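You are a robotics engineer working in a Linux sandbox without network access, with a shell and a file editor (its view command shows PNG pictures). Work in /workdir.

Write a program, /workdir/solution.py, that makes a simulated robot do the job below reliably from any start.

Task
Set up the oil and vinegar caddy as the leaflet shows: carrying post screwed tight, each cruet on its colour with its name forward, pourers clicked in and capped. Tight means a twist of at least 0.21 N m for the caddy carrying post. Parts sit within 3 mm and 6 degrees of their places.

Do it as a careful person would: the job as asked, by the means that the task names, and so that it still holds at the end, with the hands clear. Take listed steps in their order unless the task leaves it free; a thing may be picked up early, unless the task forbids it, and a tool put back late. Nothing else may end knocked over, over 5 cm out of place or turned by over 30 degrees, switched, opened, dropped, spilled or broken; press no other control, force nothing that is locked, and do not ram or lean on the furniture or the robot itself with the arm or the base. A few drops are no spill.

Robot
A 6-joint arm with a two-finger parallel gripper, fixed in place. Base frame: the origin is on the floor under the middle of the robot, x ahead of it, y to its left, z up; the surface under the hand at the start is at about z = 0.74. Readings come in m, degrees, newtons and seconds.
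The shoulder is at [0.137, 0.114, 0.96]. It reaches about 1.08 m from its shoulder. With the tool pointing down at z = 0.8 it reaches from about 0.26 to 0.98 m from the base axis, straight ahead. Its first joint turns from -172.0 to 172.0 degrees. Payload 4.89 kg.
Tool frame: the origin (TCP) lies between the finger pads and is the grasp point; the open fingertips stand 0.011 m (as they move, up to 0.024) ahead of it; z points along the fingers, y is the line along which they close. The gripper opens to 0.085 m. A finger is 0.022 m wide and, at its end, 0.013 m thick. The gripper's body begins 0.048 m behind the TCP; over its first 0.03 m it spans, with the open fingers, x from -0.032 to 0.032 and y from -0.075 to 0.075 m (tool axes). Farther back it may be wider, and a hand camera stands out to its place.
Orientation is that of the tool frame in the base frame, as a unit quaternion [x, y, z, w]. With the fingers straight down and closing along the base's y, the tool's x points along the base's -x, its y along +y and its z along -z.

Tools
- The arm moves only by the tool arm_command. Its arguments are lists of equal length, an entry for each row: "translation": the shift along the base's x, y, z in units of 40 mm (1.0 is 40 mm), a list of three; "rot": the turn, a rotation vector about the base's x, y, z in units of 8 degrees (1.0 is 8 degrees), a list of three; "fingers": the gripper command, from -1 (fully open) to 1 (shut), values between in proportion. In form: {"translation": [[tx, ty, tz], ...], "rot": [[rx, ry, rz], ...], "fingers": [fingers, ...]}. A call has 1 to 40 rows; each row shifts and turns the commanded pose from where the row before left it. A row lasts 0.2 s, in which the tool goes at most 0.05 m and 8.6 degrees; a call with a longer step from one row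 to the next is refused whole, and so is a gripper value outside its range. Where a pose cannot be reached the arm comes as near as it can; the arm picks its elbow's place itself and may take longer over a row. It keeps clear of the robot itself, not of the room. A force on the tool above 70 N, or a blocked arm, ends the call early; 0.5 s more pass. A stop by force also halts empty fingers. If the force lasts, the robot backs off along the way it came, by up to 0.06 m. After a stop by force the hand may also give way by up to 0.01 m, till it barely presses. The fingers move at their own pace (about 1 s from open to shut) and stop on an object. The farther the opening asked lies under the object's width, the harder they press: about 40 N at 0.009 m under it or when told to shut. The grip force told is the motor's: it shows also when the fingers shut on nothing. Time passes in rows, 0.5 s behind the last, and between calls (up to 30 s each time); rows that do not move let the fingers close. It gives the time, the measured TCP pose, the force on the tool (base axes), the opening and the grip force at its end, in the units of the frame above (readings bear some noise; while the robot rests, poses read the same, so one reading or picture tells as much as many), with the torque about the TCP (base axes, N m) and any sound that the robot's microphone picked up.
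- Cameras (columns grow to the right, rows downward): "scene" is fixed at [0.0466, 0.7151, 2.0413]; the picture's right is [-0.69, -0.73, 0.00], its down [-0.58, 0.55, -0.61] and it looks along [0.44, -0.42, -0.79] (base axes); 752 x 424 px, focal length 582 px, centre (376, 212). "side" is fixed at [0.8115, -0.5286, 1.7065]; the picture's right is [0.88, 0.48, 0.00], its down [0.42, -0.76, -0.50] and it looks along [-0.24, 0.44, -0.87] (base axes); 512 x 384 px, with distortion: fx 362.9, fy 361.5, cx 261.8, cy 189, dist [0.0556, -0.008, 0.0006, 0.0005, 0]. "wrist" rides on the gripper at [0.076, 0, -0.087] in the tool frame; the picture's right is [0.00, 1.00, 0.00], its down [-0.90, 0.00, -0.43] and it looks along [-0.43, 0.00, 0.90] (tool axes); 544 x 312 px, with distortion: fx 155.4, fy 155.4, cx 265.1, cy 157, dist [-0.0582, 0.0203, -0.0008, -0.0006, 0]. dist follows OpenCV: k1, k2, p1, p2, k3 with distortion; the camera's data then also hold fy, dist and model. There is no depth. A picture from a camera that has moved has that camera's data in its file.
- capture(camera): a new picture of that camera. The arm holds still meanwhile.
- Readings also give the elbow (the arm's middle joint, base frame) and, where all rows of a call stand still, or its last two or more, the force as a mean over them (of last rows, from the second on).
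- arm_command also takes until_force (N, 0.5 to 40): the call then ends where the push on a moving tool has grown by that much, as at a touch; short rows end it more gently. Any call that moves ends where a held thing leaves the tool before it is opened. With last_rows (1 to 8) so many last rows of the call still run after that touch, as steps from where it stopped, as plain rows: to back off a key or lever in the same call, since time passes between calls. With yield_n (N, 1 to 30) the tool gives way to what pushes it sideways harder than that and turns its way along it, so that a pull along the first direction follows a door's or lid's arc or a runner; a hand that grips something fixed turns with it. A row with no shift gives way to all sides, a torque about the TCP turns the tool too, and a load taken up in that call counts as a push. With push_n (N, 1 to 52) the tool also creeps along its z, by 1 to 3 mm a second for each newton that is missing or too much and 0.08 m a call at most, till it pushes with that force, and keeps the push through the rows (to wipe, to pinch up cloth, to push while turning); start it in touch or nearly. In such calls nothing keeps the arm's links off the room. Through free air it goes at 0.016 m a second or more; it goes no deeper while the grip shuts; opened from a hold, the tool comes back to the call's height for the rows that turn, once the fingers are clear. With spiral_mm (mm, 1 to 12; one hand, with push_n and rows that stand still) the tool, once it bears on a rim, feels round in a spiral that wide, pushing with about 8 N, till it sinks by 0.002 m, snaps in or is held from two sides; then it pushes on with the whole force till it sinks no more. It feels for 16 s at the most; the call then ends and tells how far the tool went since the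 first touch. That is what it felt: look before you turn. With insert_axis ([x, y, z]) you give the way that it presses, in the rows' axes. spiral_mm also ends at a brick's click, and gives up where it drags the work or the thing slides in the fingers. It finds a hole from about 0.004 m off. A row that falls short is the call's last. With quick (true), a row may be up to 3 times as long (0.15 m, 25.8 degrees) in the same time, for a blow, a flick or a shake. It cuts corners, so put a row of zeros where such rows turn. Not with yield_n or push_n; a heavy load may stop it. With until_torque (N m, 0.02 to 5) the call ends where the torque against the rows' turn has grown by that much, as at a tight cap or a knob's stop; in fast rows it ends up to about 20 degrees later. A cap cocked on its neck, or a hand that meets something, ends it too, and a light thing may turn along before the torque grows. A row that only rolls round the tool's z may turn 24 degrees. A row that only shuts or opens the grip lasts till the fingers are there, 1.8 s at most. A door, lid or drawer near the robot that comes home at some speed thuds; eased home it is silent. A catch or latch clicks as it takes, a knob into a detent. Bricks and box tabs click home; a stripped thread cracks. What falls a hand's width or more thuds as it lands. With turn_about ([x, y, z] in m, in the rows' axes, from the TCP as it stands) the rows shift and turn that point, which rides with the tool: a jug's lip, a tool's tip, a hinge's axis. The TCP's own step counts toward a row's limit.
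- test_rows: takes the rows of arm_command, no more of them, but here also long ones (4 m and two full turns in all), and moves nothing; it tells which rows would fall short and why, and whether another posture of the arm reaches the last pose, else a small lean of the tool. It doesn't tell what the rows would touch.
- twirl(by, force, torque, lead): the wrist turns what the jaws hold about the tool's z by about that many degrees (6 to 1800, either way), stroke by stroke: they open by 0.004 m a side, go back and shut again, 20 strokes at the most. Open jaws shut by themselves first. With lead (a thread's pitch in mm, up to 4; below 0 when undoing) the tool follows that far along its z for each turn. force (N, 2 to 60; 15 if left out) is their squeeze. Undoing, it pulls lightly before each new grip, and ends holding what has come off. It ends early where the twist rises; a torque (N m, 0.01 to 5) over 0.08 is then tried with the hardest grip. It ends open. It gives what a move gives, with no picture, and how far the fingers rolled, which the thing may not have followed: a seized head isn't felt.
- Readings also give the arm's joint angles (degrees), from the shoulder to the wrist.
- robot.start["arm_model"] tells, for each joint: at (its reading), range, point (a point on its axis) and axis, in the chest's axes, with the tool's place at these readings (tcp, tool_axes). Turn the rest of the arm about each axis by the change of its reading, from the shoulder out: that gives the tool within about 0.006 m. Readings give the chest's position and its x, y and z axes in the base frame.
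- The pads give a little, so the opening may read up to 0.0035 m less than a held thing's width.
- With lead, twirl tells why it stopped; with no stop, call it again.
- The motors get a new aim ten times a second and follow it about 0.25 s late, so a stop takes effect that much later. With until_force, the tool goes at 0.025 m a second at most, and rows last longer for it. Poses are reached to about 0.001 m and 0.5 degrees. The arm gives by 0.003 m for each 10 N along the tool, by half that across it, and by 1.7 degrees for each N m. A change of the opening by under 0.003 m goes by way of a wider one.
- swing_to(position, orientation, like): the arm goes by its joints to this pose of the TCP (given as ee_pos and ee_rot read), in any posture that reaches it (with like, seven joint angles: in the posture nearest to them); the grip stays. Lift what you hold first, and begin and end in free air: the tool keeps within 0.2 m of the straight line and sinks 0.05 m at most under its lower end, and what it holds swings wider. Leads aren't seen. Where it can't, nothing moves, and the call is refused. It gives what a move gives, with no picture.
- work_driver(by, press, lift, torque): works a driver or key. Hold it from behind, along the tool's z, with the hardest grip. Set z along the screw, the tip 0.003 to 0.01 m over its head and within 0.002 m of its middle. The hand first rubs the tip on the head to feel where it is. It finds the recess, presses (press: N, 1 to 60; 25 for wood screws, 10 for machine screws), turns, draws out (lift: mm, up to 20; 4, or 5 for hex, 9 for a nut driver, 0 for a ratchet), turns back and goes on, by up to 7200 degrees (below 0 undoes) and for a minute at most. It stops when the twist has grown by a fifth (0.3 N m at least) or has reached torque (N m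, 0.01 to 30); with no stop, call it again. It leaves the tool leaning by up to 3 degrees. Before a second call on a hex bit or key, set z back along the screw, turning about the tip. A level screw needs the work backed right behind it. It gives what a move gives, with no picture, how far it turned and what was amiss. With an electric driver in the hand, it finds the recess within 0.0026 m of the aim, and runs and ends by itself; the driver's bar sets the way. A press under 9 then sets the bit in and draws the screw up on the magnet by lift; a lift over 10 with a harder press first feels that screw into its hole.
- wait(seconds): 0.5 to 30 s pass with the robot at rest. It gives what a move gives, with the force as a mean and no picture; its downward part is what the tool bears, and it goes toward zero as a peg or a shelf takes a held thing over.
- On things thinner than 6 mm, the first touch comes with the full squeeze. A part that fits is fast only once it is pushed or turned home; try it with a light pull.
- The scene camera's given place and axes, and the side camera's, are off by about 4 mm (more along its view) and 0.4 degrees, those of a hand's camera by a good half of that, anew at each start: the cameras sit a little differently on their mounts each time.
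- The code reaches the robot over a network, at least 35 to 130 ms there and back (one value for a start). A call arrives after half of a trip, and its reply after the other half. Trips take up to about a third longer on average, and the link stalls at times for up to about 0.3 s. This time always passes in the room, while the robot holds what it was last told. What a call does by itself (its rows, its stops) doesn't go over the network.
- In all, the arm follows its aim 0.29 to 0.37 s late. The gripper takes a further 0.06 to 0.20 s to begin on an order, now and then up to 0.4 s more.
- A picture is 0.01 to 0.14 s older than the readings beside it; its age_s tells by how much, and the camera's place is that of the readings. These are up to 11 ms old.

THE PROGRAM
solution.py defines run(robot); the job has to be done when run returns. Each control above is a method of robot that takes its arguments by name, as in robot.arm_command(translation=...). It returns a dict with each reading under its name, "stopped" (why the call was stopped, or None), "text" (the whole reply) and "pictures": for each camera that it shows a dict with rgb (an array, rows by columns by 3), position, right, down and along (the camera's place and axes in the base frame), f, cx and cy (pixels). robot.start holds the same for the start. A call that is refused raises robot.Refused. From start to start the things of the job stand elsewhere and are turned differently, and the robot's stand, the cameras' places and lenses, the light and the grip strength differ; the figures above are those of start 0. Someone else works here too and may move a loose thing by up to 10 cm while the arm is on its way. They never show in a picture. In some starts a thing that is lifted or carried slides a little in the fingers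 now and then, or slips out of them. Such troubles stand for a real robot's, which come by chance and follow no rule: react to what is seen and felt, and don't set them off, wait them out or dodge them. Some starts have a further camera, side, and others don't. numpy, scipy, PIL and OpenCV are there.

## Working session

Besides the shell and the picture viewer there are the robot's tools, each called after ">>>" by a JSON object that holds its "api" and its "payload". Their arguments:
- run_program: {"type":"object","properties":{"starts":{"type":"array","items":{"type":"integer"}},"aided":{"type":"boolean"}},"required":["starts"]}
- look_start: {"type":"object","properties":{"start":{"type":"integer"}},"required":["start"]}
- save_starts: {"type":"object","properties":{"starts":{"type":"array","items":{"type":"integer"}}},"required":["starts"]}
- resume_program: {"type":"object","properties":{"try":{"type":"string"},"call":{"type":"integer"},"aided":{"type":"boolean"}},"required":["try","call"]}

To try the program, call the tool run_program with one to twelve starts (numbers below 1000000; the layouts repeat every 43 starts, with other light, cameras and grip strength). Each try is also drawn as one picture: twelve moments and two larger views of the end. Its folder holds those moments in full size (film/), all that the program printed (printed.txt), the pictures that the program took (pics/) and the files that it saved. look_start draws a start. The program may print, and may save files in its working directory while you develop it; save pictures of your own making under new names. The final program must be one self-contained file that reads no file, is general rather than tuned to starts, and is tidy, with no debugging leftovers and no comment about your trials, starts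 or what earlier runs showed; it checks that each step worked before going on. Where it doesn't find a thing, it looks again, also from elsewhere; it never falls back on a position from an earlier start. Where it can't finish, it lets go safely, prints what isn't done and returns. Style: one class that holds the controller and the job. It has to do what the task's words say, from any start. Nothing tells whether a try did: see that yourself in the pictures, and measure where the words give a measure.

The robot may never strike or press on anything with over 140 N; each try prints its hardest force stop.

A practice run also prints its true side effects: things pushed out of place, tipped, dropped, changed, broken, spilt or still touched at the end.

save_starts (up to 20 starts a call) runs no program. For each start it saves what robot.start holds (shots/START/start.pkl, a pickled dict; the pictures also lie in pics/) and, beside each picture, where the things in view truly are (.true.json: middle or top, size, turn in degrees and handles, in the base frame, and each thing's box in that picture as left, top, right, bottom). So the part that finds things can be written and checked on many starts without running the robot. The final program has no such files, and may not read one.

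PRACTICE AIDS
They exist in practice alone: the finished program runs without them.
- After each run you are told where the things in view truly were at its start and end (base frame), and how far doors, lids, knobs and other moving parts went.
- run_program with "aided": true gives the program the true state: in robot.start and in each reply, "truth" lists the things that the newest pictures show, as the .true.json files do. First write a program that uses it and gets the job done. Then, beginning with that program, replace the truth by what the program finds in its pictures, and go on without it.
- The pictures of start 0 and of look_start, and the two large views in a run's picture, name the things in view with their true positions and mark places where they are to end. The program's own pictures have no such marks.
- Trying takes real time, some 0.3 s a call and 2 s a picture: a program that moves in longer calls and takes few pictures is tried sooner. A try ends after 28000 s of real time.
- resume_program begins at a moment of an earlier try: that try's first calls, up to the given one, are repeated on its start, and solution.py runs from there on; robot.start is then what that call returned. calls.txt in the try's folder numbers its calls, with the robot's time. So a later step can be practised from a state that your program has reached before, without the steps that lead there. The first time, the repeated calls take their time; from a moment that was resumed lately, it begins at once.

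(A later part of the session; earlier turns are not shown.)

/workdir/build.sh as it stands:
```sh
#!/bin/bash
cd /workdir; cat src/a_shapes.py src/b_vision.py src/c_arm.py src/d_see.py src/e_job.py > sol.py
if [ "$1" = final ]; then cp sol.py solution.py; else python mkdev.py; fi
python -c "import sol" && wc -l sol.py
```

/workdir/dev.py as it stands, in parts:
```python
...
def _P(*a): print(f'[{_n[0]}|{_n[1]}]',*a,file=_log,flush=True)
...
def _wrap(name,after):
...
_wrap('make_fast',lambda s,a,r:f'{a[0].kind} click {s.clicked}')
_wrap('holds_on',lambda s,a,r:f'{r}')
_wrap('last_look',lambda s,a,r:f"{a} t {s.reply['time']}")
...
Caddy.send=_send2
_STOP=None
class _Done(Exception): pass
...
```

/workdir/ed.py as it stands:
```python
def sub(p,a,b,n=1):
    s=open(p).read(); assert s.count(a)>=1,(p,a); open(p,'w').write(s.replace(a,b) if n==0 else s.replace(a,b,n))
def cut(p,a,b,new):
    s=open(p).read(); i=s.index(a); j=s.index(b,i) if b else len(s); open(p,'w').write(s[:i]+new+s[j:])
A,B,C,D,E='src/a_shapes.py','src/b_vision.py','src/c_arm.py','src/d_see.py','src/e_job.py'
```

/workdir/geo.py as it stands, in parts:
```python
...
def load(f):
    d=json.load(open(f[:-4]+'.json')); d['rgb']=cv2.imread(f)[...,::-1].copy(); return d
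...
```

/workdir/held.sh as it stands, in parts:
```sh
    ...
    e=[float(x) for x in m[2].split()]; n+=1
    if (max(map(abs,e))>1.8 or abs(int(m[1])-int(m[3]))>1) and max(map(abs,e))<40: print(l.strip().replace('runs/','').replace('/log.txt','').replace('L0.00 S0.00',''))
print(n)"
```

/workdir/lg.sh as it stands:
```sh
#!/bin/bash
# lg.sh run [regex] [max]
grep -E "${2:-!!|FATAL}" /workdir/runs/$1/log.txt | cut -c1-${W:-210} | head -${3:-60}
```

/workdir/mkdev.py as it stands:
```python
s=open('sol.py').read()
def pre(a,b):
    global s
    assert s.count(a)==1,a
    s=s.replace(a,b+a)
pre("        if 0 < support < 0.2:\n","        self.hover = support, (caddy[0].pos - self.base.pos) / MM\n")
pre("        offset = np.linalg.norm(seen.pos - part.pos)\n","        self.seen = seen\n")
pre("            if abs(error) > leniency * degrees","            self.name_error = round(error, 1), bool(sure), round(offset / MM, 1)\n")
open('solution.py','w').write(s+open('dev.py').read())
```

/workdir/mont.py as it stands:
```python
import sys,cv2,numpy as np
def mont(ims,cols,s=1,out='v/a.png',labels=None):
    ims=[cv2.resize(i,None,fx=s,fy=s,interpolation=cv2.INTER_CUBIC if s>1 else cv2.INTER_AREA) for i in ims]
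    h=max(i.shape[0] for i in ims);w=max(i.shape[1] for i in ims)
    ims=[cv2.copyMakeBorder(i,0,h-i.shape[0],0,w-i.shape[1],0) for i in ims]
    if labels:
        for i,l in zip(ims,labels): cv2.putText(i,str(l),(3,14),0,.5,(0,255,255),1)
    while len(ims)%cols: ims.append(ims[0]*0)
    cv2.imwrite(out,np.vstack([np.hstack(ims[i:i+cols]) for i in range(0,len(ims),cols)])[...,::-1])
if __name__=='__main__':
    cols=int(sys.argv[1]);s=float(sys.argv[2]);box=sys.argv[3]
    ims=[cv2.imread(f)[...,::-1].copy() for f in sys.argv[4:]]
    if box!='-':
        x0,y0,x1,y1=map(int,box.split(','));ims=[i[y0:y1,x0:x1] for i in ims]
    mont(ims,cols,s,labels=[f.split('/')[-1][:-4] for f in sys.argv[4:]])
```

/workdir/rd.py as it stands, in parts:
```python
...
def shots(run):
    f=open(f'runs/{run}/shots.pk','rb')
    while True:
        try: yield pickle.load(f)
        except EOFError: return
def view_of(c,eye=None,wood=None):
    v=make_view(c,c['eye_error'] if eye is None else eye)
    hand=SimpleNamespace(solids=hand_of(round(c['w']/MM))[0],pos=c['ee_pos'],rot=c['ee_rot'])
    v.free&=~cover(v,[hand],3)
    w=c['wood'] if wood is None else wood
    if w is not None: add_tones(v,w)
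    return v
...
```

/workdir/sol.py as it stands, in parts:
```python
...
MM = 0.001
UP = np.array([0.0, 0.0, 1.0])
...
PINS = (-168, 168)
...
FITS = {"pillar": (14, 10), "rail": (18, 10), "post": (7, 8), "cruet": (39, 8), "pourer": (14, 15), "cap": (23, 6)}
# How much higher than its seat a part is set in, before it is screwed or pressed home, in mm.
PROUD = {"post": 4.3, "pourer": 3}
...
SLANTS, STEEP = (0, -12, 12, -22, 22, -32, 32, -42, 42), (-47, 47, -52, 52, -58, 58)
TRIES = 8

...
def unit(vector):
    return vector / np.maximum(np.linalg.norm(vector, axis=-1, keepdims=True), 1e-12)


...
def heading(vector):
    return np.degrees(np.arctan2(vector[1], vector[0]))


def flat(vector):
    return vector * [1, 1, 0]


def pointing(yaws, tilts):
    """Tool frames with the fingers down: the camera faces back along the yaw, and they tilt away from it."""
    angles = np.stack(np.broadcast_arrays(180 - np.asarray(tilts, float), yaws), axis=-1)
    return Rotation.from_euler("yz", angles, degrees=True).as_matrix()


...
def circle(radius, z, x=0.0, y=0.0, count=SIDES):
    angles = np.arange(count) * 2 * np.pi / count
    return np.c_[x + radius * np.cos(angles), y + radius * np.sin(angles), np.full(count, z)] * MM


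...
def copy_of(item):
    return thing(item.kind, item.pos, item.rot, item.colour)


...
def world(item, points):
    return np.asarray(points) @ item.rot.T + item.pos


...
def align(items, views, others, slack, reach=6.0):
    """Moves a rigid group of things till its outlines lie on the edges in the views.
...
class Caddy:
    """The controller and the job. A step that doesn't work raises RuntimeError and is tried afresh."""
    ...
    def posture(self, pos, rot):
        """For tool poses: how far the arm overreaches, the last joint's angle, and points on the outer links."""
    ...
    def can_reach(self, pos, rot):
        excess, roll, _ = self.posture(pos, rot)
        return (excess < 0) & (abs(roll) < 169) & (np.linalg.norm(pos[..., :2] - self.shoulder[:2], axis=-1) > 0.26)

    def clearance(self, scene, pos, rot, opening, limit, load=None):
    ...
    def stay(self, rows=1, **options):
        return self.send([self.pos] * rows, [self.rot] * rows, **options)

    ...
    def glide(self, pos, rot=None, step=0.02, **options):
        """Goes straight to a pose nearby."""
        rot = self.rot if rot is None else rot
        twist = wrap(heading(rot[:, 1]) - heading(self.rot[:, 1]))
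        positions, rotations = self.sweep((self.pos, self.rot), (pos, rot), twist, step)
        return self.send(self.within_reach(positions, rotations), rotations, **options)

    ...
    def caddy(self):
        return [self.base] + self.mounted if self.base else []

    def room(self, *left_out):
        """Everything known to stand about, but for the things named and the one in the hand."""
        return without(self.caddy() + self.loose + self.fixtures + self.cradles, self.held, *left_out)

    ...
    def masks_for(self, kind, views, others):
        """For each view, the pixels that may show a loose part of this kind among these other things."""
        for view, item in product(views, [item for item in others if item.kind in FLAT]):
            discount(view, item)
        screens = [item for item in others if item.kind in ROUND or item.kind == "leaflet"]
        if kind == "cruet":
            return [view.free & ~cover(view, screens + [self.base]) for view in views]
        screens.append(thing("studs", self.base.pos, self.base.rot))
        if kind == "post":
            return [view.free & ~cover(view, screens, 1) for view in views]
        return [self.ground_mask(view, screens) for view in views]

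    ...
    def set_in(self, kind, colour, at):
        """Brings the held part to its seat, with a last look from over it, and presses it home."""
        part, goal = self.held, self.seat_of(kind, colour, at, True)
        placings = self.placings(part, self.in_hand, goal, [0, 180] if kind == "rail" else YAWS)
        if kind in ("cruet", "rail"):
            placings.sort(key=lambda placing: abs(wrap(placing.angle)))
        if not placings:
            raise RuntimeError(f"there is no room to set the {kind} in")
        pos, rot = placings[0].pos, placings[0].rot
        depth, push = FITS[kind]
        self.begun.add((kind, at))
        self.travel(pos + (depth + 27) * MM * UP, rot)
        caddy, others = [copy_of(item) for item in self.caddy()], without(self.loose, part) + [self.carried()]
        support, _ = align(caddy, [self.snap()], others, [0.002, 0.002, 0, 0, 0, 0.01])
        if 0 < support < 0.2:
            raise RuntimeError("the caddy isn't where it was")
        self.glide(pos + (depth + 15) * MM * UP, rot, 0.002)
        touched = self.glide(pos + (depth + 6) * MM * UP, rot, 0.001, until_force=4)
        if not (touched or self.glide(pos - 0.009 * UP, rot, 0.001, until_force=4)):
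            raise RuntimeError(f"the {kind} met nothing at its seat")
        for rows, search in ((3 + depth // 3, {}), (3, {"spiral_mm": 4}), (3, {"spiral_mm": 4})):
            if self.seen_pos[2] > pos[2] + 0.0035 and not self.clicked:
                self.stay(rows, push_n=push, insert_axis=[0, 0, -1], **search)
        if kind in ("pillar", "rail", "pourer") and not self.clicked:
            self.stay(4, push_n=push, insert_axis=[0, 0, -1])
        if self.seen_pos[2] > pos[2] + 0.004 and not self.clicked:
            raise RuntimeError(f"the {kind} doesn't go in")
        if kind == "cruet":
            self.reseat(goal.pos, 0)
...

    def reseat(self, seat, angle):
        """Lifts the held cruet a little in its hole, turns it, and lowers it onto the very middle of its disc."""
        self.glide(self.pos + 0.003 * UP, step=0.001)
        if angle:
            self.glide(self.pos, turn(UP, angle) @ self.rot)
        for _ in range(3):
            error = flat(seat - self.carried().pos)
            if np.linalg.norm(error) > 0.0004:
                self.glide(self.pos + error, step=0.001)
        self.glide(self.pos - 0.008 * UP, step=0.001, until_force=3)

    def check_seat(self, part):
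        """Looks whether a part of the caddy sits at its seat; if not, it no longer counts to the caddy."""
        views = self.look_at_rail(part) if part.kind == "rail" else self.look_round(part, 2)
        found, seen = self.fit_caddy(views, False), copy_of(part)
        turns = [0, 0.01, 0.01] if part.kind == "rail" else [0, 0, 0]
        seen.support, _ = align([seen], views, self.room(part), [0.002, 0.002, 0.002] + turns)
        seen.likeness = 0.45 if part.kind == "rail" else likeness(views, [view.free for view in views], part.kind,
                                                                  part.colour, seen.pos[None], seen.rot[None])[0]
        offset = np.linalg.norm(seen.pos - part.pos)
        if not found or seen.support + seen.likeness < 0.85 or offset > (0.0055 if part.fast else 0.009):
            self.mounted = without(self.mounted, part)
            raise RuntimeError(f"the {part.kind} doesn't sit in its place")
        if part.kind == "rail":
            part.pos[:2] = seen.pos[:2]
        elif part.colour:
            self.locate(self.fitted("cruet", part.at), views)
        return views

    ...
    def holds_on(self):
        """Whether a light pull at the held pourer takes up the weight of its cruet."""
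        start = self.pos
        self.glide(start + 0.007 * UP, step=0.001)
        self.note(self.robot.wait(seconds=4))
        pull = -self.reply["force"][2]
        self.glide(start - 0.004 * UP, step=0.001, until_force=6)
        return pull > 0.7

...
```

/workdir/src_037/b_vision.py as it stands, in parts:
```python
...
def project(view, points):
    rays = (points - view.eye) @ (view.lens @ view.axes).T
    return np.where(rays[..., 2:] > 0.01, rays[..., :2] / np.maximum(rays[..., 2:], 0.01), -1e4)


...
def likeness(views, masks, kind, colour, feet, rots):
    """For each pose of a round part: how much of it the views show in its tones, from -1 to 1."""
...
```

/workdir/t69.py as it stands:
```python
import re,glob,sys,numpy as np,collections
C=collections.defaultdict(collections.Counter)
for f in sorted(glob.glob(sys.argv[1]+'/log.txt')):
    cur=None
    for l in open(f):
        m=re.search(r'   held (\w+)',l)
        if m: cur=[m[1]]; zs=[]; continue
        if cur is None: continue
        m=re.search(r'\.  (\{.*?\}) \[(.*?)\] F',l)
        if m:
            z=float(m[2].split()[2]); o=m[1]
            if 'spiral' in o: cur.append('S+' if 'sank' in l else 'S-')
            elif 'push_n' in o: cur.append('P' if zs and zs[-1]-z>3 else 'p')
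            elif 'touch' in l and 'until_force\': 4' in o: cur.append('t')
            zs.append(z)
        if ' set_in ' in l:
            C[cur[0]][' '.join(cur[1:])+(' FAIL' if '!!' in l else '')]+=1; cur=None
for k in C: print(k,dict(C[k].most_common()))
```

```bash
cd /workdir && head -1 runs/040_start40/printed.txt; python - <<'E'
import pickle,re
O=pickle.load(open('runs/040_start40/probe.pk','rb'))
print(O[0][3][:700])
for y,z,yaw,t in O:
    t=t.split('truth')[0]
    m=re.findall(r'row (\d+): ([^;]*);',t)
    print(y,z,yaw,[(round(.4-.015*(int(a)-1),3),b[-22:]) for a,b in m[:1]],end=' | ' if yaw!=90 else '\n')
E
python - <<'E'
import pickle,numpy as np
np.set_printoptions(precision=3,suppress=True)
s=pickle.load(open('/workdir/shots/0/start.pkl','rb'))['arm_model']; print(s)
E
```

```text
[0.0599 0.     0.9599] 0.13403956 0.4249696975432262 0.39198724852782707 0.09995518000000006 0.24200000000000002 [ 0.2916 -0.5159  1.0657]
would fall short: row 12, 13, 14, 15, 16, 17, 18, 19, 20, 21, 22, 23, 24, 25, 26, 27, 28, 29, 30, 31, 32, 33, 34, 35, 36, 37, 38, 39 (row 12: the arm would meet the robot's body; short by 0.014 m and 0.0 degrees; no clear posture reaches the last pose from here; it does with the tool turned by [21.0, -21.0, 0.0] degrees about the base axes)
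-0.2 0.8 0 [(0.235, " meet the robot's body")] | -0.2 0.8 -90 [(0.235, " meet the robot's body")] | -0.2 0.8 90 [(0.235, " meet the robot's body")]
-0.2 0.92 0 [(0.025, " meet the robot's body")] | -0.2 0.92 -90 [(-0.005, " meet the robot's body")] | -0.2 0.92 90 [(0.205, '(1 is at the shoulder)')]
-0.2 1.05 0 [(0.025, " meet the robot's body")] | -0.2 1.05 -90 [(-0.005, " meet the robot's body")] | -0.2 1.05 90 [(0.205, '(1 is at the shoulder)')]
-0.3 0.8 0 [(0.07, " meet the robot's body")] | -0.3 0.8 -90 [(0.07, " meet the robot's body")] | -0.3 0.8 90 [(0.205, '(1 is at the shoulder)')]
-0.3 0.92 0 [(0.085, " meet the robot's body")] | -0.3 0.92 -90 [(0.085, " meet the robot's body")] | -0.3 0.92 90 [(0.205, '(1 is at the shoulder)')]
-0.3 1.05 0 [(0.085, " meet the robot's body")] | -0.3 1.05 -90 [(0.085, " meet the robot's body")] | -0.3 1.05 90 [(0.205, '(1 is at the shoulder)')]
-0.38 0.8 0 [(0.07, " meet the robot's body")] | -0.38 0.8 -90 [(0.07, " meet the robot's body")] | -0.38 0.8 90 [(0.205, '(1 is at the shoulder)')]
-0.38 0.92 0 [(0.085, " meet the robot's body")] | -0.38 0.92 -90 [(0.085, " meet the robot's body")] | -0.38 0.92 90 [(0.205, '(1 is at the shoulder)')]
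-0.38 1.05 0 [(0.085, " meet the robot's body")] | -0.38 1.05 -90 [(0.085, " meet the robot's body")] | -0.38 1.05 90 [(0.205, '(1 is at the shoulder)')]
-0.5 0.8 0 [(0.025, " meet the robot's body")] | -0.5 0.8 -90 [(0.025, " meet the robot's body")] | -0.5 0.8 90 [(0.22, '(1 is at the shoulder)')]
-0.5 0.92 0 [(-0.035, " meet the robot's body")] | -0.5 0.92 -90 [(-0.035, " meet the robot's body")] | -0.5 0.92 90 [(0.22, '(1 is at the shoulder)')]
-0.5 1.05 0 [(-0.035, " meet the robot's body")] | -0.5 1.05 -90 [(-0.035, " meet the robot's body")] | -0.5 1.05 90 [(0.22, '(1 is at the shoulder)')]
-0.65 0.8 0 [(-0.095, " meet the robot's body")] | -0.65 0.8 -90 [(-0.095, " meet the robot's body")] | -0.65 0.8 90 [(0.22, '(1 is at the shoulder)')]
-0.65 0.92 0 [(-0.05, " meet the robot's body")] | -0.65 0.92 -90 [(-0.05, " meet the robot's body")] | -0.65 0.92 90 [(0.22, '(1 is at the shoulder)')]
-0.65 1.05 0 [(-0.035, " meet the robot's body")] | -0.65 1.05 -90 [(-0.035, " meet the robot's body")] | -0.65 1.05 90 [(0.22, '(1 is at the shoulder)')]
0.45 0.8 0 [] | 0.45 0.8 -90 [(-0.05, '(1 is at the shoulder)')] | 0.45 0.8 90 []
0.45 0.92 0 [] | 0.45 0.92 -90 [(-0.05, '(1 is at the shoulder)')] | 0.45 0.92 90 []
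0.45 1.05 0 [] | 0.45 1.05 -90 [(-0.05, '(1 is at the shoulder)')] | 0.45 1.05 90 []
0.6 0.8 0 [] | 0.6 0.8 -90 [(-0.05, '(1 is at the shoulder)')] | 0.6 0.8 90 []
0.6 0.92 0 [] | 0.6 0.92 -90 [(-0.05, '(1 is at the shoulder)')] | 0.6 0.92 90 []
0.6 1.05 0 [] | 0.6 1.05 -90 [(-0.05, '(1 is at the shoulder)')] | 0.6 1.05 90 []
{'at': [-34.05, 8.86, 0.0, 87.31, 96.17, 90.0, -34.08], 'range': [[-170.0, 170.0], [-95.0, 112.0], [0.0, 0.0], [2.0, 164.0], [-66.0, 273.0], [-170.0, 170.0], [-175.0, 175.0]], 'point': [[0.06, 0.0, 0.0], [0.1373, 0.1143, 0.0], [0.1373, 0.1143, 0.0], [0.1181, -0.0308, 0.4199], [0.441, -0.2491, 0.3778], [0.5121, -0.1439, 0.3778], [0.595, -0.1999, 0.2778]], 'axis': [[0.0, 0.0, 1.0], [0.56, 0.8285, 0.0], [0.0, 0.0, 0.0], [0.56, 0.8285, 0.0], [-0.56, -0.8285, 0.0], [-0.8285, 0.56, -0.0001], [0.0001, -0.0001, -1.0]], 'slides': [False, False, False, False, False, False, False], 'tcp': [0.595, -0.1999, 0.1358], 'tool_axes': [[-1.0, -0.0004, -0.0001], [-0.0004, 1.0, -0.0001], [0.0001, -0.0001, -1.0]]}
```

```bash
cd /workdir && ls shots | tr '\n' ' '; ls runs/040_start40/film runs/038_start40/film | head -20; python mont.py 2 0.7 - $(ls runs/038_start40/film/*.png | tail -4)
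```

```text
0 1 10 11 12 13 14 15 16 17 18 19 2 20 21 22 23 24 25 26 27 28 29 3 30 31 4 5 6 7 8 9 runs/038_start40/film:
00_0s.png
01_33s.png
02_52s.png
03_74s.png
04_93s.png
05_105s.png
06_124s.png
07_156s.png
08_185s.png
09_222s.png
10_258s.png
11_275s.png

runs/040_start40/film:
00_0s.png
01_0s.png
02_0s.png
03_0s.png
04_0s.png
```

View /workdir/v/a.png

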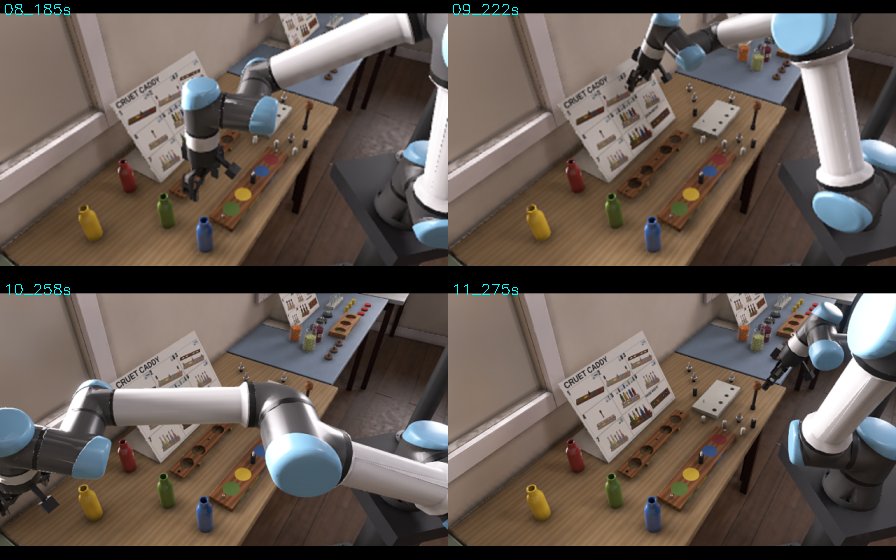

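```bash
cd /workdir && cat > t73.py <<'E'
import pickle,re
from rd import *
st=pickle.load(open('shots/0/start.pkl','rb')); j=Caddy(SimpleNamespace(start=st,Refused=KeyError)); print(j.shoulder)
O=pickle.load(open('runs/040_start40/probe.pk','rb'))
for y,z,yaw,t in O:
    m=re.findall(r'row (\d+): ([^;]*);',t.split('truth')[0])
    if m and 'body' in m[0][1] and yaw==0:
        x=.4-.015*(int(m[0][0])-1); p=np.array([x,y,z]); e,roll,pts=j.posture(p,pointing(yaw,0))
        print(p,'wrist',pts[0],'knuckle',pts[1],'arm_end',pts[2],'swing %.0f'%heading(pts[2]-j.shoulder))
for c in list(shots('038_start40'))[30:34]: print(c['ee_pos'],np.degrees(np.arccos(-c['ee_rot'][2,2])).round(),j.posture(c['ee_pos'],c['ee_rot'])[2].ravel())
E
python t73.py; grep -l "robot's body" runs/*/log.txt runs/*/printed.txt; grep -l "stopped short" runs/0[23]*/printed.txt
```

```text
[0.06 0.   0.96]
[ 0.24 -0.2   0.8 ] wrist [ 0.24 -0.2   1.04] knuckle [ 0.22 -0.1   1.04] arm_end [ 0.08 -0.13  1.04] swing -79
[ 0.03 -0.2   0.92] wrist [ 0.02 -0.2   1.16] knuckle [ 0.1  -0.14  1.16] arm_end [ 0.02 -0.03  1.16] swing -141
[ 0.03 -0.2   1.05] wrist [ 0.02 -0.2   1.29] knuckle [ 0.1  -0.14  1.29] arm_end [ 0.02 -0.03  1.29] swing -141
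[ 0.07 -0.3   0.8 ] wrist [ 0.07 -0.3   1.04] knuckle [ 0.11 -0.21  1.04] arm_end [-0.01 -0.15  1.04] swing -115
[ 0.09 -0.3   0.92] wrist [ 0.08 -0.3   1.16] knuckle [ 0.12 -0.21  1.16] arm_end [-0.   -0.16  1.16] swing -112
[ 0.09 -0.3   1.05] wrist [ 0.08 -0.3   1.29] knuckle [ 0.12 -0.21  1.29] arm_end [-0.   -0.16  1.29] swing -112
[ 0.07 -0.38  0.8 ] wrist [ 0.07 -0.38  1.04] knuckle [ 0.1  -0.29  1.04] arm_end [-0.02 -0.24  1.04] swing -109
[ 0.09 -0.38  0.92] wrist [ 0.08 -0.38  1.16] knuckle [ 0.11 -0.28  1.16] arm_end [-0.01 -0.25  1.16] swing -107
[ 0.09 -0.38  1.05] wrist [ 0.08 -0.38  1.29] knuckle [ 0.11 -0.28  1.29] arm_end [-0.01 -0.25  1.29] swing -107
[ 0.03 -0.5   0.8 ] wrist [ 0.02 -0.5   1.04] knuckle [ 0.06 -0.41  1.04] arm_end [-0.07 -0.36  1.04] swing -109
[-0.03 -0.5   0.92] wrist [-0.04 -0.5   1.16] knuckle [ 0.01 -0.41  1.16] arm_end [-0.11 -0.35  1.16] swing -116
[-0.03 -0.5   1.05] wrist [-0.04 -0.5   1.29] knuckle [ 0.01 -0.41  1.29] arm_end [-0.11 -0.35  1.29] swing -116
[-0.09 -0.65  0.8 ] wrist [-0.09 -0.65  1.04] knuckle [-0.05 -0.56  1.04] arm_end [-0.17 -0.5   1.04] swing -115
[-0.05 -0.65  0.92] wrist [-0.05 -0.65  1.16] knuckle [-0.01 -0.56  1.16] arm_end [-0.14 -0.51  1.16] swing -111
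[-0.03 -0.65  1.05] wrist [-0.04 -0.65  1.29] knuckle [-0.   -0.56  1.29] arm_end [-0.13 -0.51  1.29] swing -110
[ 0.55 -0.19  0.92] 0.0 [ 0.55 -0.19  1.17  0.47 -0.13  1.17  0.39 -0.24  1.17]
[ 0.24 -0.42  0.9 ] 0.0 [ 0.24 -0.42  1.14  0.23 -0.32  1.14  0.1  -0.34  1.14]
[ 0.14 -0.57  0.92] 0.0 [ 0.14 -0.57  1.16  0.15 -0.47  1.16  0.01 -0.46  1.16]
[ 0.26 -0.46  0.92] 0.0 [ 0.26 -0.46  1.17  0.24 -0.36  1.17  0.11 -0.38  1.17]
runs/038_start40/log.txt
runs/040_start40/printed.txt
runs/037_start40/printed.txt
runs/038_start40/printed.txt
```

```bash
cd /workdir && python - <<'E'
from ed import *
sub(C,'''        excess, roll, _ = self.posture(pos, rot)
        return (excess < 0) & (abs(roll) < 169) & (np.linalg.norm(pos[..., :2] - self.shoulder[:2], axis=-1) > 0.26)
''','''        """Which tool poses the arm reaches without swinging back toward its own stand."""
        excess, roll, links = self.posture(pos, rot)
        in_front = unit(flat(links[..., -1, :] - self.shoulder))[..., 0] > -0.2
        return (excess < 0) & (abs(roll) < 169) & in_front & (np.linalg.norm(flat(pos - self.shoulder), axis=-1) > 0.26)
''')
sub(A,'''# How much higher than its seat''','''# How far a carried part may have slid down in the fingers.
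SLIDE = 15 * MM
# How much higher than its seat''')
sub(E,'''        depth, push = FITS[kind]
        self.begun.add''','''        depth = FITS[kind][0]
        self.begun.add''')
cut(E,'''        for rows, search in ((3 + depth // 3, {})''','''        if kind == "cruet":
            self.reseat''','''        self.press_in(kind, pos)
''')
sub(E,'''    def reseat(self, seat, angle):''','''    def press_in(self, kind, pos):
        """Works the held part in from its first touch, till the tool is at pos.

        The tool may stay higher, where the part has slid in the fingers. That shows by how deep the part has
        gone all the same, or by its being held from the sides or from below."""
        def is_high(margin):
            return self.seen_pos[2] > pos[2] + margin and not self.clicked

        depth, push = FITS[kind]
        deep, press = kind in ("cruet", "cap"), {"push_n": push, "insert_axis": [0, 0, -1]}
        leeway = SLIDE if deep else 0.0035
        if is_high(0.0035):
            self.stay(3 + depth // 3, **press)
        if deep and is_high(leeway) and self.tap_round(pos) and is_high(0.0035):
            self.stay(3 + depth // 3, **press)
        for _ in range(2):
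            if is_high(0.0035 if kind == "rail" else leeway) and self.stay(3, spiral_mm=4, **press):
                leeway = SLIDE
        if kind in ("pillar", "rail", "pourer") and not self.clicked:
            self.stay(4, **press)
        if is_high(leeway + 0.0005) and not (kind in PROUD and self.holds_on()):
            raise RuntimeError(f"the {kind} doesn't go in")

    def tap_round(self, pos):
        """Lifts the held part off the rim and lowers it at places round pos. Returns whether it sank at one."""
        rim = self.seen_pos[2]
        for place in pos + np.r_[circle(2.2, 0, count=6), circle(4.2, 0, count=8)]:
            self.glide(np.r_[self.pos[:2], rim + 0.003], step=0.002)
            self.glide(np.r_[place[:2], rim + 0.003], step=0.001)
            self.glide(place - 0.009 * UP, step=0.001, until_force=4)
            if self.seen_pos[2] < rim - 0.004:
                return True
        return False

    def reseat(self, seat, angle):''')
sub(E,'''        """Whether a light pull at the held pourer takes up the weight of its cruet."""''','''        """Whether a light pull at the held pourer or post takes up the weight of the cruet or the caddy."""''')
sub(E,'''        return pull > 0.7''','''        return pull > (0.7 if self.held.kind == "pourer" else 2.5)''')
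sub(E,'''        turns = [0, 0.01, 0.01] if part.kind == "rail" else [0, 0, 0]
        seen.support, _ = align([seen], views, self.room(part), [0.002, 0.002, 0.002] + turns)''','''        slack = [0.004, 0.015, 0.015, 0.01] if part.kind == "rail" else [0.002, 0, 0, 0]
        seen.support, _ = align([seen], views, self.room(part), [0.002, 0.002] + slack)''')
sub(E,'''        offset = np.linalg.norm(seen.pos - part.pos)
''','''        ends = np.outer(PINS, [MM, 0, 0])
        offset = np.linalg.norm(world(seen, ends) - world(part, ends), axis=1).max()
''')
sub('mkdev.py','''pre("        offset = np.linalg.norm(seen.pos - part.pos)\\n"''','''pre("        ends = np.outer(PINS, [MM, 0, 0])\\n"''')
sub('dev.py','''_wrap('holds_on',''','''_wrap('tap_round',lambda s,a,r:f'{r} {(s.seen_pos-a[0])*1e3}')
_wrap('holds_on',''')
# test hook: bias and slide errors at set_in
sub('dev.py','''_STOP=None''','''_BIAS={}
_placings=Caddy.placings
def _placings2(s,part,load,goal,*a):
    if _tb.extract_stack()[-2].name=='set_in' and part.kind in _BIAS:
        b=_BIAS[part.kind]; ang=np.random.default_rng(int(s.reply['time']*10)).uniform(0,6.283)
        goal=copy_of(goal); goal.pos+=np.array([b[0]*np.cos(ang),b[0]*np.sin(ang),-b[1]])*MM; _P('BIAS',b,round(np.degrees(ang)))
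    return _placings(s,part,load,goal,*a)
Caddy.placings=_placings2
_STOP=None''')
E
./build.sh; awk 'length>120' sol.py; sed -i "s/^_BIAS={}/_BIAS={'cap':(3.5,0),'cruet':(3,0),'post':(0,6),'pillar':(0,7),'rail':(0,6)}/; s/^TRIES = 8/TRIES = 3/" solution.py
```

```text
1892 sol.py
```

>>> {"api": "run_program", "payload": {"starts": [40,33], "aided": true}}

```text
start 40: the program ran to its end; ended at 1883 s after 791 calls; force stops 0; side effects: none; picture: runs/041_start40/film.png
truly, at the start (base frame, m): cruet caddy base middle [0.436, -0.222, 0.776], turned -137.0 degrees; black caddy pillar middle [0.348, -0.604, 0.76], turned -49.0 degrees; black caddy pillar middle [0.191, -0.367, 0.76], turned 142.0 degrees; caddy guard rail middle [0.557, -0.358, 0.757], turned -134.0 degrees; green cruet middle [0.718, -0.141, 0.801], turned -32.0 degrees; white dust cap middle [0.243, -0.338, 0.754], turned -14.0 degrees; yellow cruet middle [0.927, -0.147, 0.801], turned 79.0 degrees; white dust cap middle [0.485, -0.706, 0.754], turned 54.0 degrees; blue cruet middle [0.624, -0.042, 0.801], turned -40.0 degrees; white dust cap middle [0.294, -0.391, 0.754], turned -16.0 degrees; red cruet middle [0.828, -0.303, 0.801], turned -61.0 degrees; white dust cap middle [0.364, -0.432, 0.754], turned -151.0 degrees; caddy carrying post middle [0.148, -0.467, 0.804], turned -145.0 degrees; steel pourer middle [0.232, -0.404, 0.764], turned -63.0 degrees; steel pourer middle [0.164, -0.664, 0.764], turned 40.0 degrees; steel pourer middle [0.324, -0.787, 0.764], turned -60.0 degrees
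truly, at the end (base frame, m): cruet caddy base middle [0.435, -0.222, 0.776], turned -137.0 degrees; black caddy pillar middle [0.312, -0.336, 0.782], turned -48.0 degrees; black caddy pillar middle [0.559, -0.109, 0.782], turned -147.0 degrees; caddy guard rail middle [0.436, -0.222, 0.798], turned -137.0 degrees; green cruet middle [0.528, -0.137, 0.823], turned -137.0 degrees; white dust cap middle [0.48, -0.182, 0.91], turned 22.0 degrees; yellow cruet middle [0.48, -0.181, 0.823], turned -137.0 degrees; white dust cap middle [0.343, -0.308, 0.91], turned -23.0 degrees; blue cruet middle [0.39, -0.264, 0.823], turned -137.0 degrees; white dust cap middle [0.39, -0.264, 0.91], turned -89.0 degrees; red cruet middle [0.343, -0.307, 0.823], turned -138.0 degrees; white dust cap middle [0.528, -0.137, 0.91], turned -169.0 degrees; caddy carrying post middle [0.435, -0.222, 0.866], turned -135.0 degrees; steel pourer middle [0.528, -0.137, 0.894], turned -11.0 degrees; steel pourer middle [0.39, -0.264, 0.894], turned 42.0 degrees; steel pourer middle [0.343, -0.307, 0.894], turned -48.0 degrees
The caddy is set up.

start 33: the program ran to its end; ended at 2677 s after 1255 calls; force stops 0; side effects: none; picture: runs/041_start33/film.png
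truly, at the start (base frame, m): cruet caddy base middle [0.675, 0.166, 0.776], turned 87.0 degrees; black caddy pillar middle [0.722, -0.054, 0.76], turned -174.0 degrees; black caddy pillar middle [0.583, 0.106, 0.76], turned -60.0 degrees; caddy guard rail middle [0.836, 0.09, 0.757], turned -90.0 degrees; green cruet middle [0.792, 0.309, 0.801], turned -2.0 degrees; white dust cap middle [0.647, -0.06, 0.754], turned -113.0 degrees; yellow cruet middle [0.71, 0.554, 0.801], turned -140.0 degrees; white dust cap middle [0.691, -0.271, 0.754], turned -51.0 degrees; blue cruet middle [0.759, 0.462, 0.801], turned -24.0 degrees; white dust cap middle [0.691, -0.215, 0.754], turned 167.0 degrees; red cruet middle [0.877, 0.437, 0.801], turned 152.0 degrees; white dust cap middle [0.61, -0.214, 0.754], turned 2.0 degrees; caddy carrying post middle [0.708, -0.368, 0.804], turned 116.0 degrees; steel pourer middle [0.761, -0.407, 0.764], turned 1.0 degrees; steel pourer middle [1.035, -0.195, 0.764], turned 159.0 degrees; steel pourer middle [0.867, -0.128, 0.764], turned -105.0 degrees
truly, at the end (base frame, m): cruet caddy base middle [0.672, 0.161, 0.776], turned 88.0 degrees; black caddy pillar middle [0.676, 0.329, 0.782], turned -137.0 degrees; black caddy pillar middle [0.667, -0.007, 0.782], turned -71.0 degrees; caddy guard rail middle [0.671, 0.161, 0.798], turned 88.0 degrees; green cruet middle [0.667, 0.036, 0.823], turned 88.0 degrees; white dust cap middle [0.675, 0.287, 0.91], turned 172.0 degrees; yellow cruet middle [0.67, 0.101, 0.823], turned 88.0 degrees; white dust cap middle [0.675, 0.222, 0.91], turned -21.0 degrees; blue cruet middle [0.675, 0.221, 0.823], turned 88.0 degrees; white dust cap middle [0.667, 0.036, 0.91], turned -171.0 degrees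; red cruet middle [0.675, 0.287, 0.823], turned 89.0 degrees; white dust cap middle [0.67, 0.101, 0.91], turned 8.0 degrees; caddy carrying post middle [0.672, 0.161, 0.866], turned 103.0 degrees; steel pourer middle [0.667, 0.036, 0.894], turned 14.0 degrees; steel pourer middle [0.675, 0.221, 0.894], turned 106.0 degrees; steel pourer middle [0.67, 0.101, 0.894], turned -57.0 degrees
the green cap: the cap isn't where it was.
the yellow cap: the cap doesn't sit in its place.
the yellow cap: no cap is to be seen.
the blue cap: the cap doesn't sit in its place.
the red cap: the cap doesn't sit in its place.
the red cap: the cap doesn't sit in its place.
the red cap: no cap is to be seen.
Stopped, as the red cap didn't work in 3 tries. Not done or not checked: the red cap.
```

```bash
cd /workdir && python t69.py 'runs/041*'; W=230 ./lg.sh 041_start40 "BIAS|tap_round|holds_on|spiral|!!|END|check_seat.*(rail|cap)" 80 | sed -e "s/, 'insert_axis': \[0, 0, -1\]//" -e 's/L0.00 S0.00//'
```

```text
pillar {'t p S+ p': 2, 't P S- S+ p': 2}
rail {'t p S+ S+ p': 2}
post {'t p S+': 2}
cruet {'t p t t t t t t t t t t t t': 2, 't': 2, 't p t t t t t t t t t t t t t': 1, 't P': 1, 't P t': 1, 't p t t t': 1}
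pourer {'t': 8}
cap {'t p t t t': 4, 't p t t t t': 1, 't p t t t t t': 1, 't': 1, 't p t': 1}
[81|34] BIAS (0, 7) 30
[88|35]      .  {'spiral_mm': 4, 'push_n': 10} [ 557.2 -106.5  797.3] F [-0.6, -0.2, 0.5] w 0.0177 went: [-0.0028, -0.0003, -0.014] | sank
[112|41] BIAS (0, 7) 147
[119|42]      .  {'spiral_mm': 4, 'push_n': 10} [ 312.9 -337.4  797.5] F [-2.7, -5.9, 3.7] w 0.0181 went: [-0.0023, 0.0013, -0.0002]
[120|42]      .  {'spiral_mm': 4, 'push_n': 10} [ 312.1 -338.6  797.7] F [-0.6, 0.5, 0.0] w 0.0181 went: [-0.0007, -0.0011, 0.0001] | sank
[144|48] BIAS (0, 6) 196
[151|49]      .  {'spiral_mm': 4, 'push_n': 10} [ 433.2 -222.5  803.3] F [-0.3, 0.3, 0.2] w 0.0575 went: [-0.0031, -0.0006, 0.0] | sank
[152|49]      .  {'spiral_mm': 4, 'push_n': 10} [ 433.9 -221.5  803.2] F [0.3, 0.2, 0.8] w 0.0575 went: [0.0004, 0.0014, 0.0] | sank
[160|51] check_seat off [ 0.5 -0.6  0.7] rail@[ 435.1 -222.7  797.7] t0 L0.45 S0.78 err[ 2.1 -0.7 -0.3] t0 dyaw 0.4
[176|55] BIAS (0, 6) 269
[183|56]      .  {'spiral_mm': 4, 'push_n': 8} [ 434.2 -221.8  929.2] F [1.0, 2.1, 0.0] w 0.0294 went: [-0.0002, 0.0, 0.0] | sank
[212|62] BIAS (3, 0) 301
[221|63] tap_round True [2.6 0.  0.6]
[282|77] BIAS (3, 0) 287
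[298|78] tap_round True [-1.4  2.   0. ]
[351|90] BIAS (3, 0) 137
[410|103] BIAS (3, 0) 55
[453|104] tap_round True [-3.6 -2.8 -0.2]
[605|144] BIAS (3.5, 0) 173
[614|145] tap_round True [3.  0.4 0.3]
[621|147] check_seat off [ 0.2 -0.5  1.9] cap-green@[ 529.9 -137.5  911. ] t0 L0.87 S0.70 err[ 1.9 -0.5  1. ] t0
[637|151] BIAS (3.5, 0) 266
[652|152] tap_round True [-0.6  1.9  0.3]
[659|154] check_seat off [ 0.6 -0.3  1.8] cap-yellow@[ 481.7 -182.4  910.8] t0 L0.87 S0.63 err[ 1.7 -0.4  0.8] t0
[675|158] BIAS (3.5, 0) 298
[690|159] tap_round True [-0.5  1.4  0.5]
[697|161] check_seat off [-0.3  0.4  2.2] cap-blue@[ 392.8 -261.6  911.2] t0 L0.87 S0.87 err[ 1.8 -0.6  1.2] t0
[713|165] BIAS (3.5, 0) 292
[728|166] tap_round True [-1.6  2.3 -0. ]
[735|168] check_seat off [ 0.2 -0.3  1.5] cap-red@[ 345.  -308.   910.5] t0 L0.76 S0.54 err[ 2.  -0.   0.5] t0
[739|170] check_seat off [ 0.3 -0.3  1.6] cap-green@[ 530.2 -137.8  910.6] t0 L0.86 S0.67 err[ 2.2 -0.8  0.6] t0
[747|174] check_seat off [-0.3  0.3  2.2] cap-yellow@[ 480.9 -180.8  911.2] t0 L0.87 S0.54 err[0.9 1.2 1.2] t0
[755|178] check_seat off [-0.6  0.8  2.9] cap-blue@[ 391.9 -260.4  911.9] t0 L0.87 S0.78 err[0.9 0.6 1.9] t0
[785|186] check_seat off [0.1 0.2 2.2] cap-red@[ 344.6 -306.7  911.2] t0 L0.87 S0.59 err[1.6 1.3 1.2] t0
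[790|188] END green [ 1. -0.] 0.4 yellow [-0.9 -0.1] 0.4 blue [1.6 0.1] 0.4 red [-1.7 -0. ] -0.6
```

```bash
cd /workdir && W=230 ./lg.sh 041_start33 "BIAS|tap_round|holds_on|spiral|!!|END|check_seat.*(rail|cap)|seen|held cap" 90 | sed -e "s/, 'insert_axis': \[0, 0, -1\]//" -e 's/L0.00 S0.00//'
```

```text
[81|34] BIAS (0, 7) 11
[88|35]      .  {'spiral_mm': 4, 'push_n': 10} [665.2  -2.1 798.3] F [0.3, -0.1, 0.2] w 0.0178 went: [-0.0006, -0.0013, 0.0001] | sank
[112|41] BIAS (0, 7) 349
[119|42]      .  {'spiral_mm': 4, 'push_n': 10} [676.1 331.6 797.9] F [0.8, -7.1, 8.2] w 0.0181 went: [-0.0071, -0.002, -0.0001]
[120|42]      .  {'spiral_mm': 4, 'push_n': 10} [675.9 330.1 798.2] F [-1.0, 0.4, 1.1] w 0.0181 went: [-0.0001, -0.0015, 0.0001] | sank
[144|48] BIAS (0, 6) 4
[150|49]      .  {'spiral_mm': 4, 'push_n': 10} [670.6 162.6 810.4] F [0.8, -0.3, 0.9] w 0.0579 went: [-0.0013, -0.0012, -0.0177] | sank
[151|49]      .  {'spiral_mm': 4, 'push_n': 10} [671.1 160.2 810.5] F [0.0, 0.1, 0.8] w 0.0579 went: [0.0005, -0.0026, 0.0] | sank
[159|51] check_seat off [-0.5  0.4  0.7] rail@[671.  163.2 798. ] t0 L0.45 S0.79 err[-0.   1.2  0. ] t0 dyaw 0.3
[175|55] BIAS (0, 6) 21
[182|56]      .  {'spiral_mm': 4, 'push_n': 8} [673.6 161.2 928.4] F [-2.2, -2.6, -0.2] w 0.0301 went: [-0.0007, -0.0012, 0.0] | sank
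[211|62] BIAS (3, 0) 49
[254|63] tap_round True [-2.5 -3.4 -0.4]
[311|76] BIAS (3, 0) 80
[357|77] tap_round True [ 0.  -4.4  0.2]
[388|85] BIAS (3, 0) 251
[477|105] BIAS (3, 0) 160
[629|146] !! pick RuntimeError("the cap isn't where it was")  pick
[691|171] BIAS (3.5, 0) 29
[693|172]    held cap@[669.7  38.5 959.3] t0  err[-0.3 -0.5  0.3] t0
[709|172] tap_round True [-2.4 -0.9  0.5]
[716|174] check_seat off [0.  0.2 1.4] cap-green@[666.9  37.4 910.7] t0 L0.65 S0.56 err[-0.1  1.4  0.7] t0
[732|178] BIAS (3.5, 0) 348
[734|179]    held cap@[670.5 103.3 958.8] t0  err[-0.5  0.3 -0.2] t0
[747|179] tap_round True [-1.8  0.6  0.5]
[754|181] check_seat off [-0.4 -0.8  2.9] cap-yellow@[667.9 103.4 912.2] t0 L0.85 S0.51 err[-1.1  0.4  2.2] t0
[770|185] BIAS (3.5, 0) 39
[772|186]    held cap@[671.8 224.3 958.7] t0  err[-0.2  0.3 -0.3] t0
[791|186] tap_round True [-1.7 -2.2  0.1]
[798|188] check_seat off [-0.1  0.2  1.9] cap-blue@[670.8 221.6 911.2] t0 L0.86 S0.74 err[-1.2  1.6  1.2] t0
[814|192] BIAS (3.5, 0) 336
[816|193]    held cap@[676.8 286.1 959.6] t0  err[ 1.8  0.1 -0.4] t0
[826|195] check_seat off [-0.  -0.6  2.5] cap-red@[674.9 287.7 911.8] t0 L0.87 S0.60 err[-0.1  0.7  1.8] t0
[830|197] check_seat off [-0.3  0.5  1.6] cap-green@[666.8  37.7 910.9] t0 L0.83 S0.77 err[-0.2  1.7  0.9] t0
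[838|201]    seen cap-yellow@[667.2 104.8 911.8] t0 L0.20 S0.58 err[-1.8  1.8  1.8] t0
[838|201] !! check_seat RuntimeError("the cap doesn't sit in its place")  check_seat
[845|203]    seen cap-yellow@[667.9 104.5 911.5] t0 L0.30 S0.52 err[-1.1  1.5  1.5] t0
[845|203] !! check_seat RuntimeError("the cap doesn't sit in its place")  check_seat
[933|246] !! mount RuntimeError('no cap is to be seen')  fetch
[940|248] check_seat off [-0.3  0.6  1.6] cap-yellow@[668.2 104.6 910.9] t0 L0.62 S0.61 err[-0.8  1.6  0.9] t0
[987|271] check_seat off [-0.3  0.5  1.7] cap-yellow@[668.1 104.5 911. ] t0 L0.44 S0.69 err[-0.9  1.5  1. ] t0
[1017|279]    seen cap-blue@[671.9 221.3 910.4] t0 L0.22 S0.62 err[-0.1  1.3  0.4] t0
[1017|279] !! check_seat RuntimeError("the cap doesn't sit in its place")  check_seat
[1024|281] check_seat off [0.7 0.4 1. ] cap-blue@[672.3 221.2 910.3] t0 L0.22 S0.73 err[0.3 1.2 0.3] t0
[1071|304] check_seat off [-0.4  0.6  1.6] cap-blue@[671.2 221.9 910.9] t0 L0.57 S0.65 err[-0.8  1.9  0.9] t0
[1102|312]    seen cap-red@[676.  288.1 910.7] t0 L0.20 S0.62 err[1.  1.1 0.7] t0
[1102|312] !! check_seat RuntimeError("the cap doesn't sit in its place")  check_seat
[1109|314] check_seat off [ 1.1 -0.2  1. ] cap-red@[676.1 288.1 910.4] t0 L0.22 S0.81 err[1.1 1.1 0.4] t0
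[1156|337]    seen cap-red@[674.8 288.  910.5] t0 L0.26 S0.52 err[-0.2  1.   0.5] t0
[1156|337] !! check_seat RuntimeError("the cap doesn't sit in its place")  check_seat
[1163|339]    seen cap-red@[674.8 288.4 910.6] t0 L0.25 S0.50 err[-0.2  1.4  0.6] t0
[1163|339] !! check_seat RuntimeError("the cap doesn't sit in its place")  check_seat
[1250|382] !! mount RuntimeError('no cap is to be seen')  fetch
[1254|382] END green [1.9 1.4] -0.5 yellow [-0.   0.1] -0.5 blue [ 0.1 -1.6] -0.5 red [-1.   0.1] 0.5
```

```bash
cd /workdir && sed -n 51,88p src/b_vision.py; sed -n 230,246p src/b_vision.py; cat > t74.py <<'E'
from rd import *
from mont import mont
S={i:c for i,c in enumerate(shots('041_start33')) if i in(179,180,199,200,310,311)}
ims=[]
for i,c in S.items():
    v=view_of(c); k,col,p,r,_=c['subject']; u=project(v,(p+.014*UP)[None])[0].astype(int)
    print(i,v.level,likeness([v],[v.free],'cap',col,p[None],r[None]),v.rgb[u[1],u[0]])
    ims.append(v.rgb)
mont(ims,2,.9,labels=list(S))
E
python t74.py
```

```text
def log_colour(rgb):
    """log red/green, log green/blue and log brightness."""
    logs = np.log(rgb.astype(np.float32) + 6)
    return logs[..., 0] - logs[..., 1], logs[..., 1] - logs[..., 2], logs[..., 1]


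def paint_tones(red, yellow):
    tones = {}
    for name, (a, b) in PAINTS.items():
        strength = (red * a + yellow * b) / (a * a + b * b)
        aside = abs(red * b - yellow * a) / (a * a + b * b)
        tones[name] = ramp(strength, 0.4, 0.6) * ramp(aside / np.maximum(strength, 0.1), 0.5, 0.3)
    return tones


def add_tones(view, wood):
    """Says for each pixel how well it fits each tone. Colours count against the table top nearby."""
    red, yellow, light = (channel - level for channel, level in zip(log_colour(view.rgb), map(float, wood)))
    hue = red - 0.42 * yellow
    table = ramp(abs(hue), 0.06, 0.035) * ramp(abs(yellow), 0.2, 0.15) * ramp(light, -1.1, -0.8)
    sure = cv2.erode(np.float32(cv2.blur(table, (3, 3)) > 0.6) * view.free, np.ones((3, 3)))
    sums = cv2.resize(np.dstack([(red + yellow) * sure, light * sure, sure]), None, fx=0.25, fy=0.25,
                      interpolation=cv2.INTER_AREA)
    sums = cv2.GaussianBlur(sums, (0, 0), 2.5) + 0.03 * cv2.GaussianBlur(sums, (0, 0), 12)
    nearby = cv2.resize(sums[..., :2] / (sums[..., 2:] + 1e-3), view.free.shape[::-1])
    warmth, shine = red + yellow - nearby[..., 0], light - nearby[..., 1]
    tones = paint_tones(red + 0.17, yellow + 0.26)
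    dark = ramp(shine, -0.3, -0.7) * ramp(warmth, 0.05, -0.1) * (1 - tones["blue"])
    pale = ramp(warmth, -0.06, -0.24) * ramp(np.hypot(red + 0.17, yellow + 0.27), 0.36, 0.24)
    brown = ramp(hue, 0.035, 0.08) * ramp(yellow, -0.22, -0.12) * (1 - tones["red"])
    tones["blue"] = np.maximum(tones["blue"], 0.8 * ramp(warmth, -0.52, -0.75) * ramp(shine, -1.6, -1.2))
    tones = {name: np.maximum(tone, 0.25 * (1 - table)) for name, tone in tones.items()}
    tones.update(table=table, dark=dark, steel=pale * (1 - dark), grey=np.maximum(pale, dark), brown=brown,
                 iron=np.maximum(dark, pale * ramp(shine, 0.15, -0.1)), white=pale * ramp(shine - 0.5 * warmth, 0, 0.3))
    view.tones = {name: np.uint8(tone * 255) for name, tone in tones.items()}
    view.level = float(np.exp(wood[2] + np.median(nearby[..., 1])))


def likeness(views, masks, kind, colour, feet, rots):
    """For each pose of a round part: how much of it the views show in its tones, from -1 to 1."""
    total, probes = 0.0, probes_of(kind, bool(rots[0, 2, 2] > 0.97))
    names = [colour if tone == "own" else tone for tone, _, _ in probes]
    for name, (_, points, area) in zip(names, probes):
        places = feet[:, None] + points @ rots.transpose(0, 2, 1)
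        evidence = seen = 0.0
        for view, mask in zip(views, masks):
            pixels = project(view, places)
            known = sample(mask, pixels)
            fit = np.max([sample(view.tones[other], pixels) * (1 if other == name else 0.6) for other in set(names)], 0)
            evidence = evidence + known * (fit / 127.5 - 1)
            seen = seen + known
        total = total + area * (evidence / (seen + 0.3)).mean(1)
    return total / sum(area for _, _, area in probes)


179 139.98817443847656 [0.77] [174 164 159]
180 135.7623291015625 [0.72] [177 166 161]
199 145.87477111816406 [0.77] [222 209 204]
200 146.5237274169922 [-0.37] [130 118 112]
310 147.72032165527344 [0.77] [229 218 216]
311 147.94139099121094 [-0.52] [141 126 120]
```

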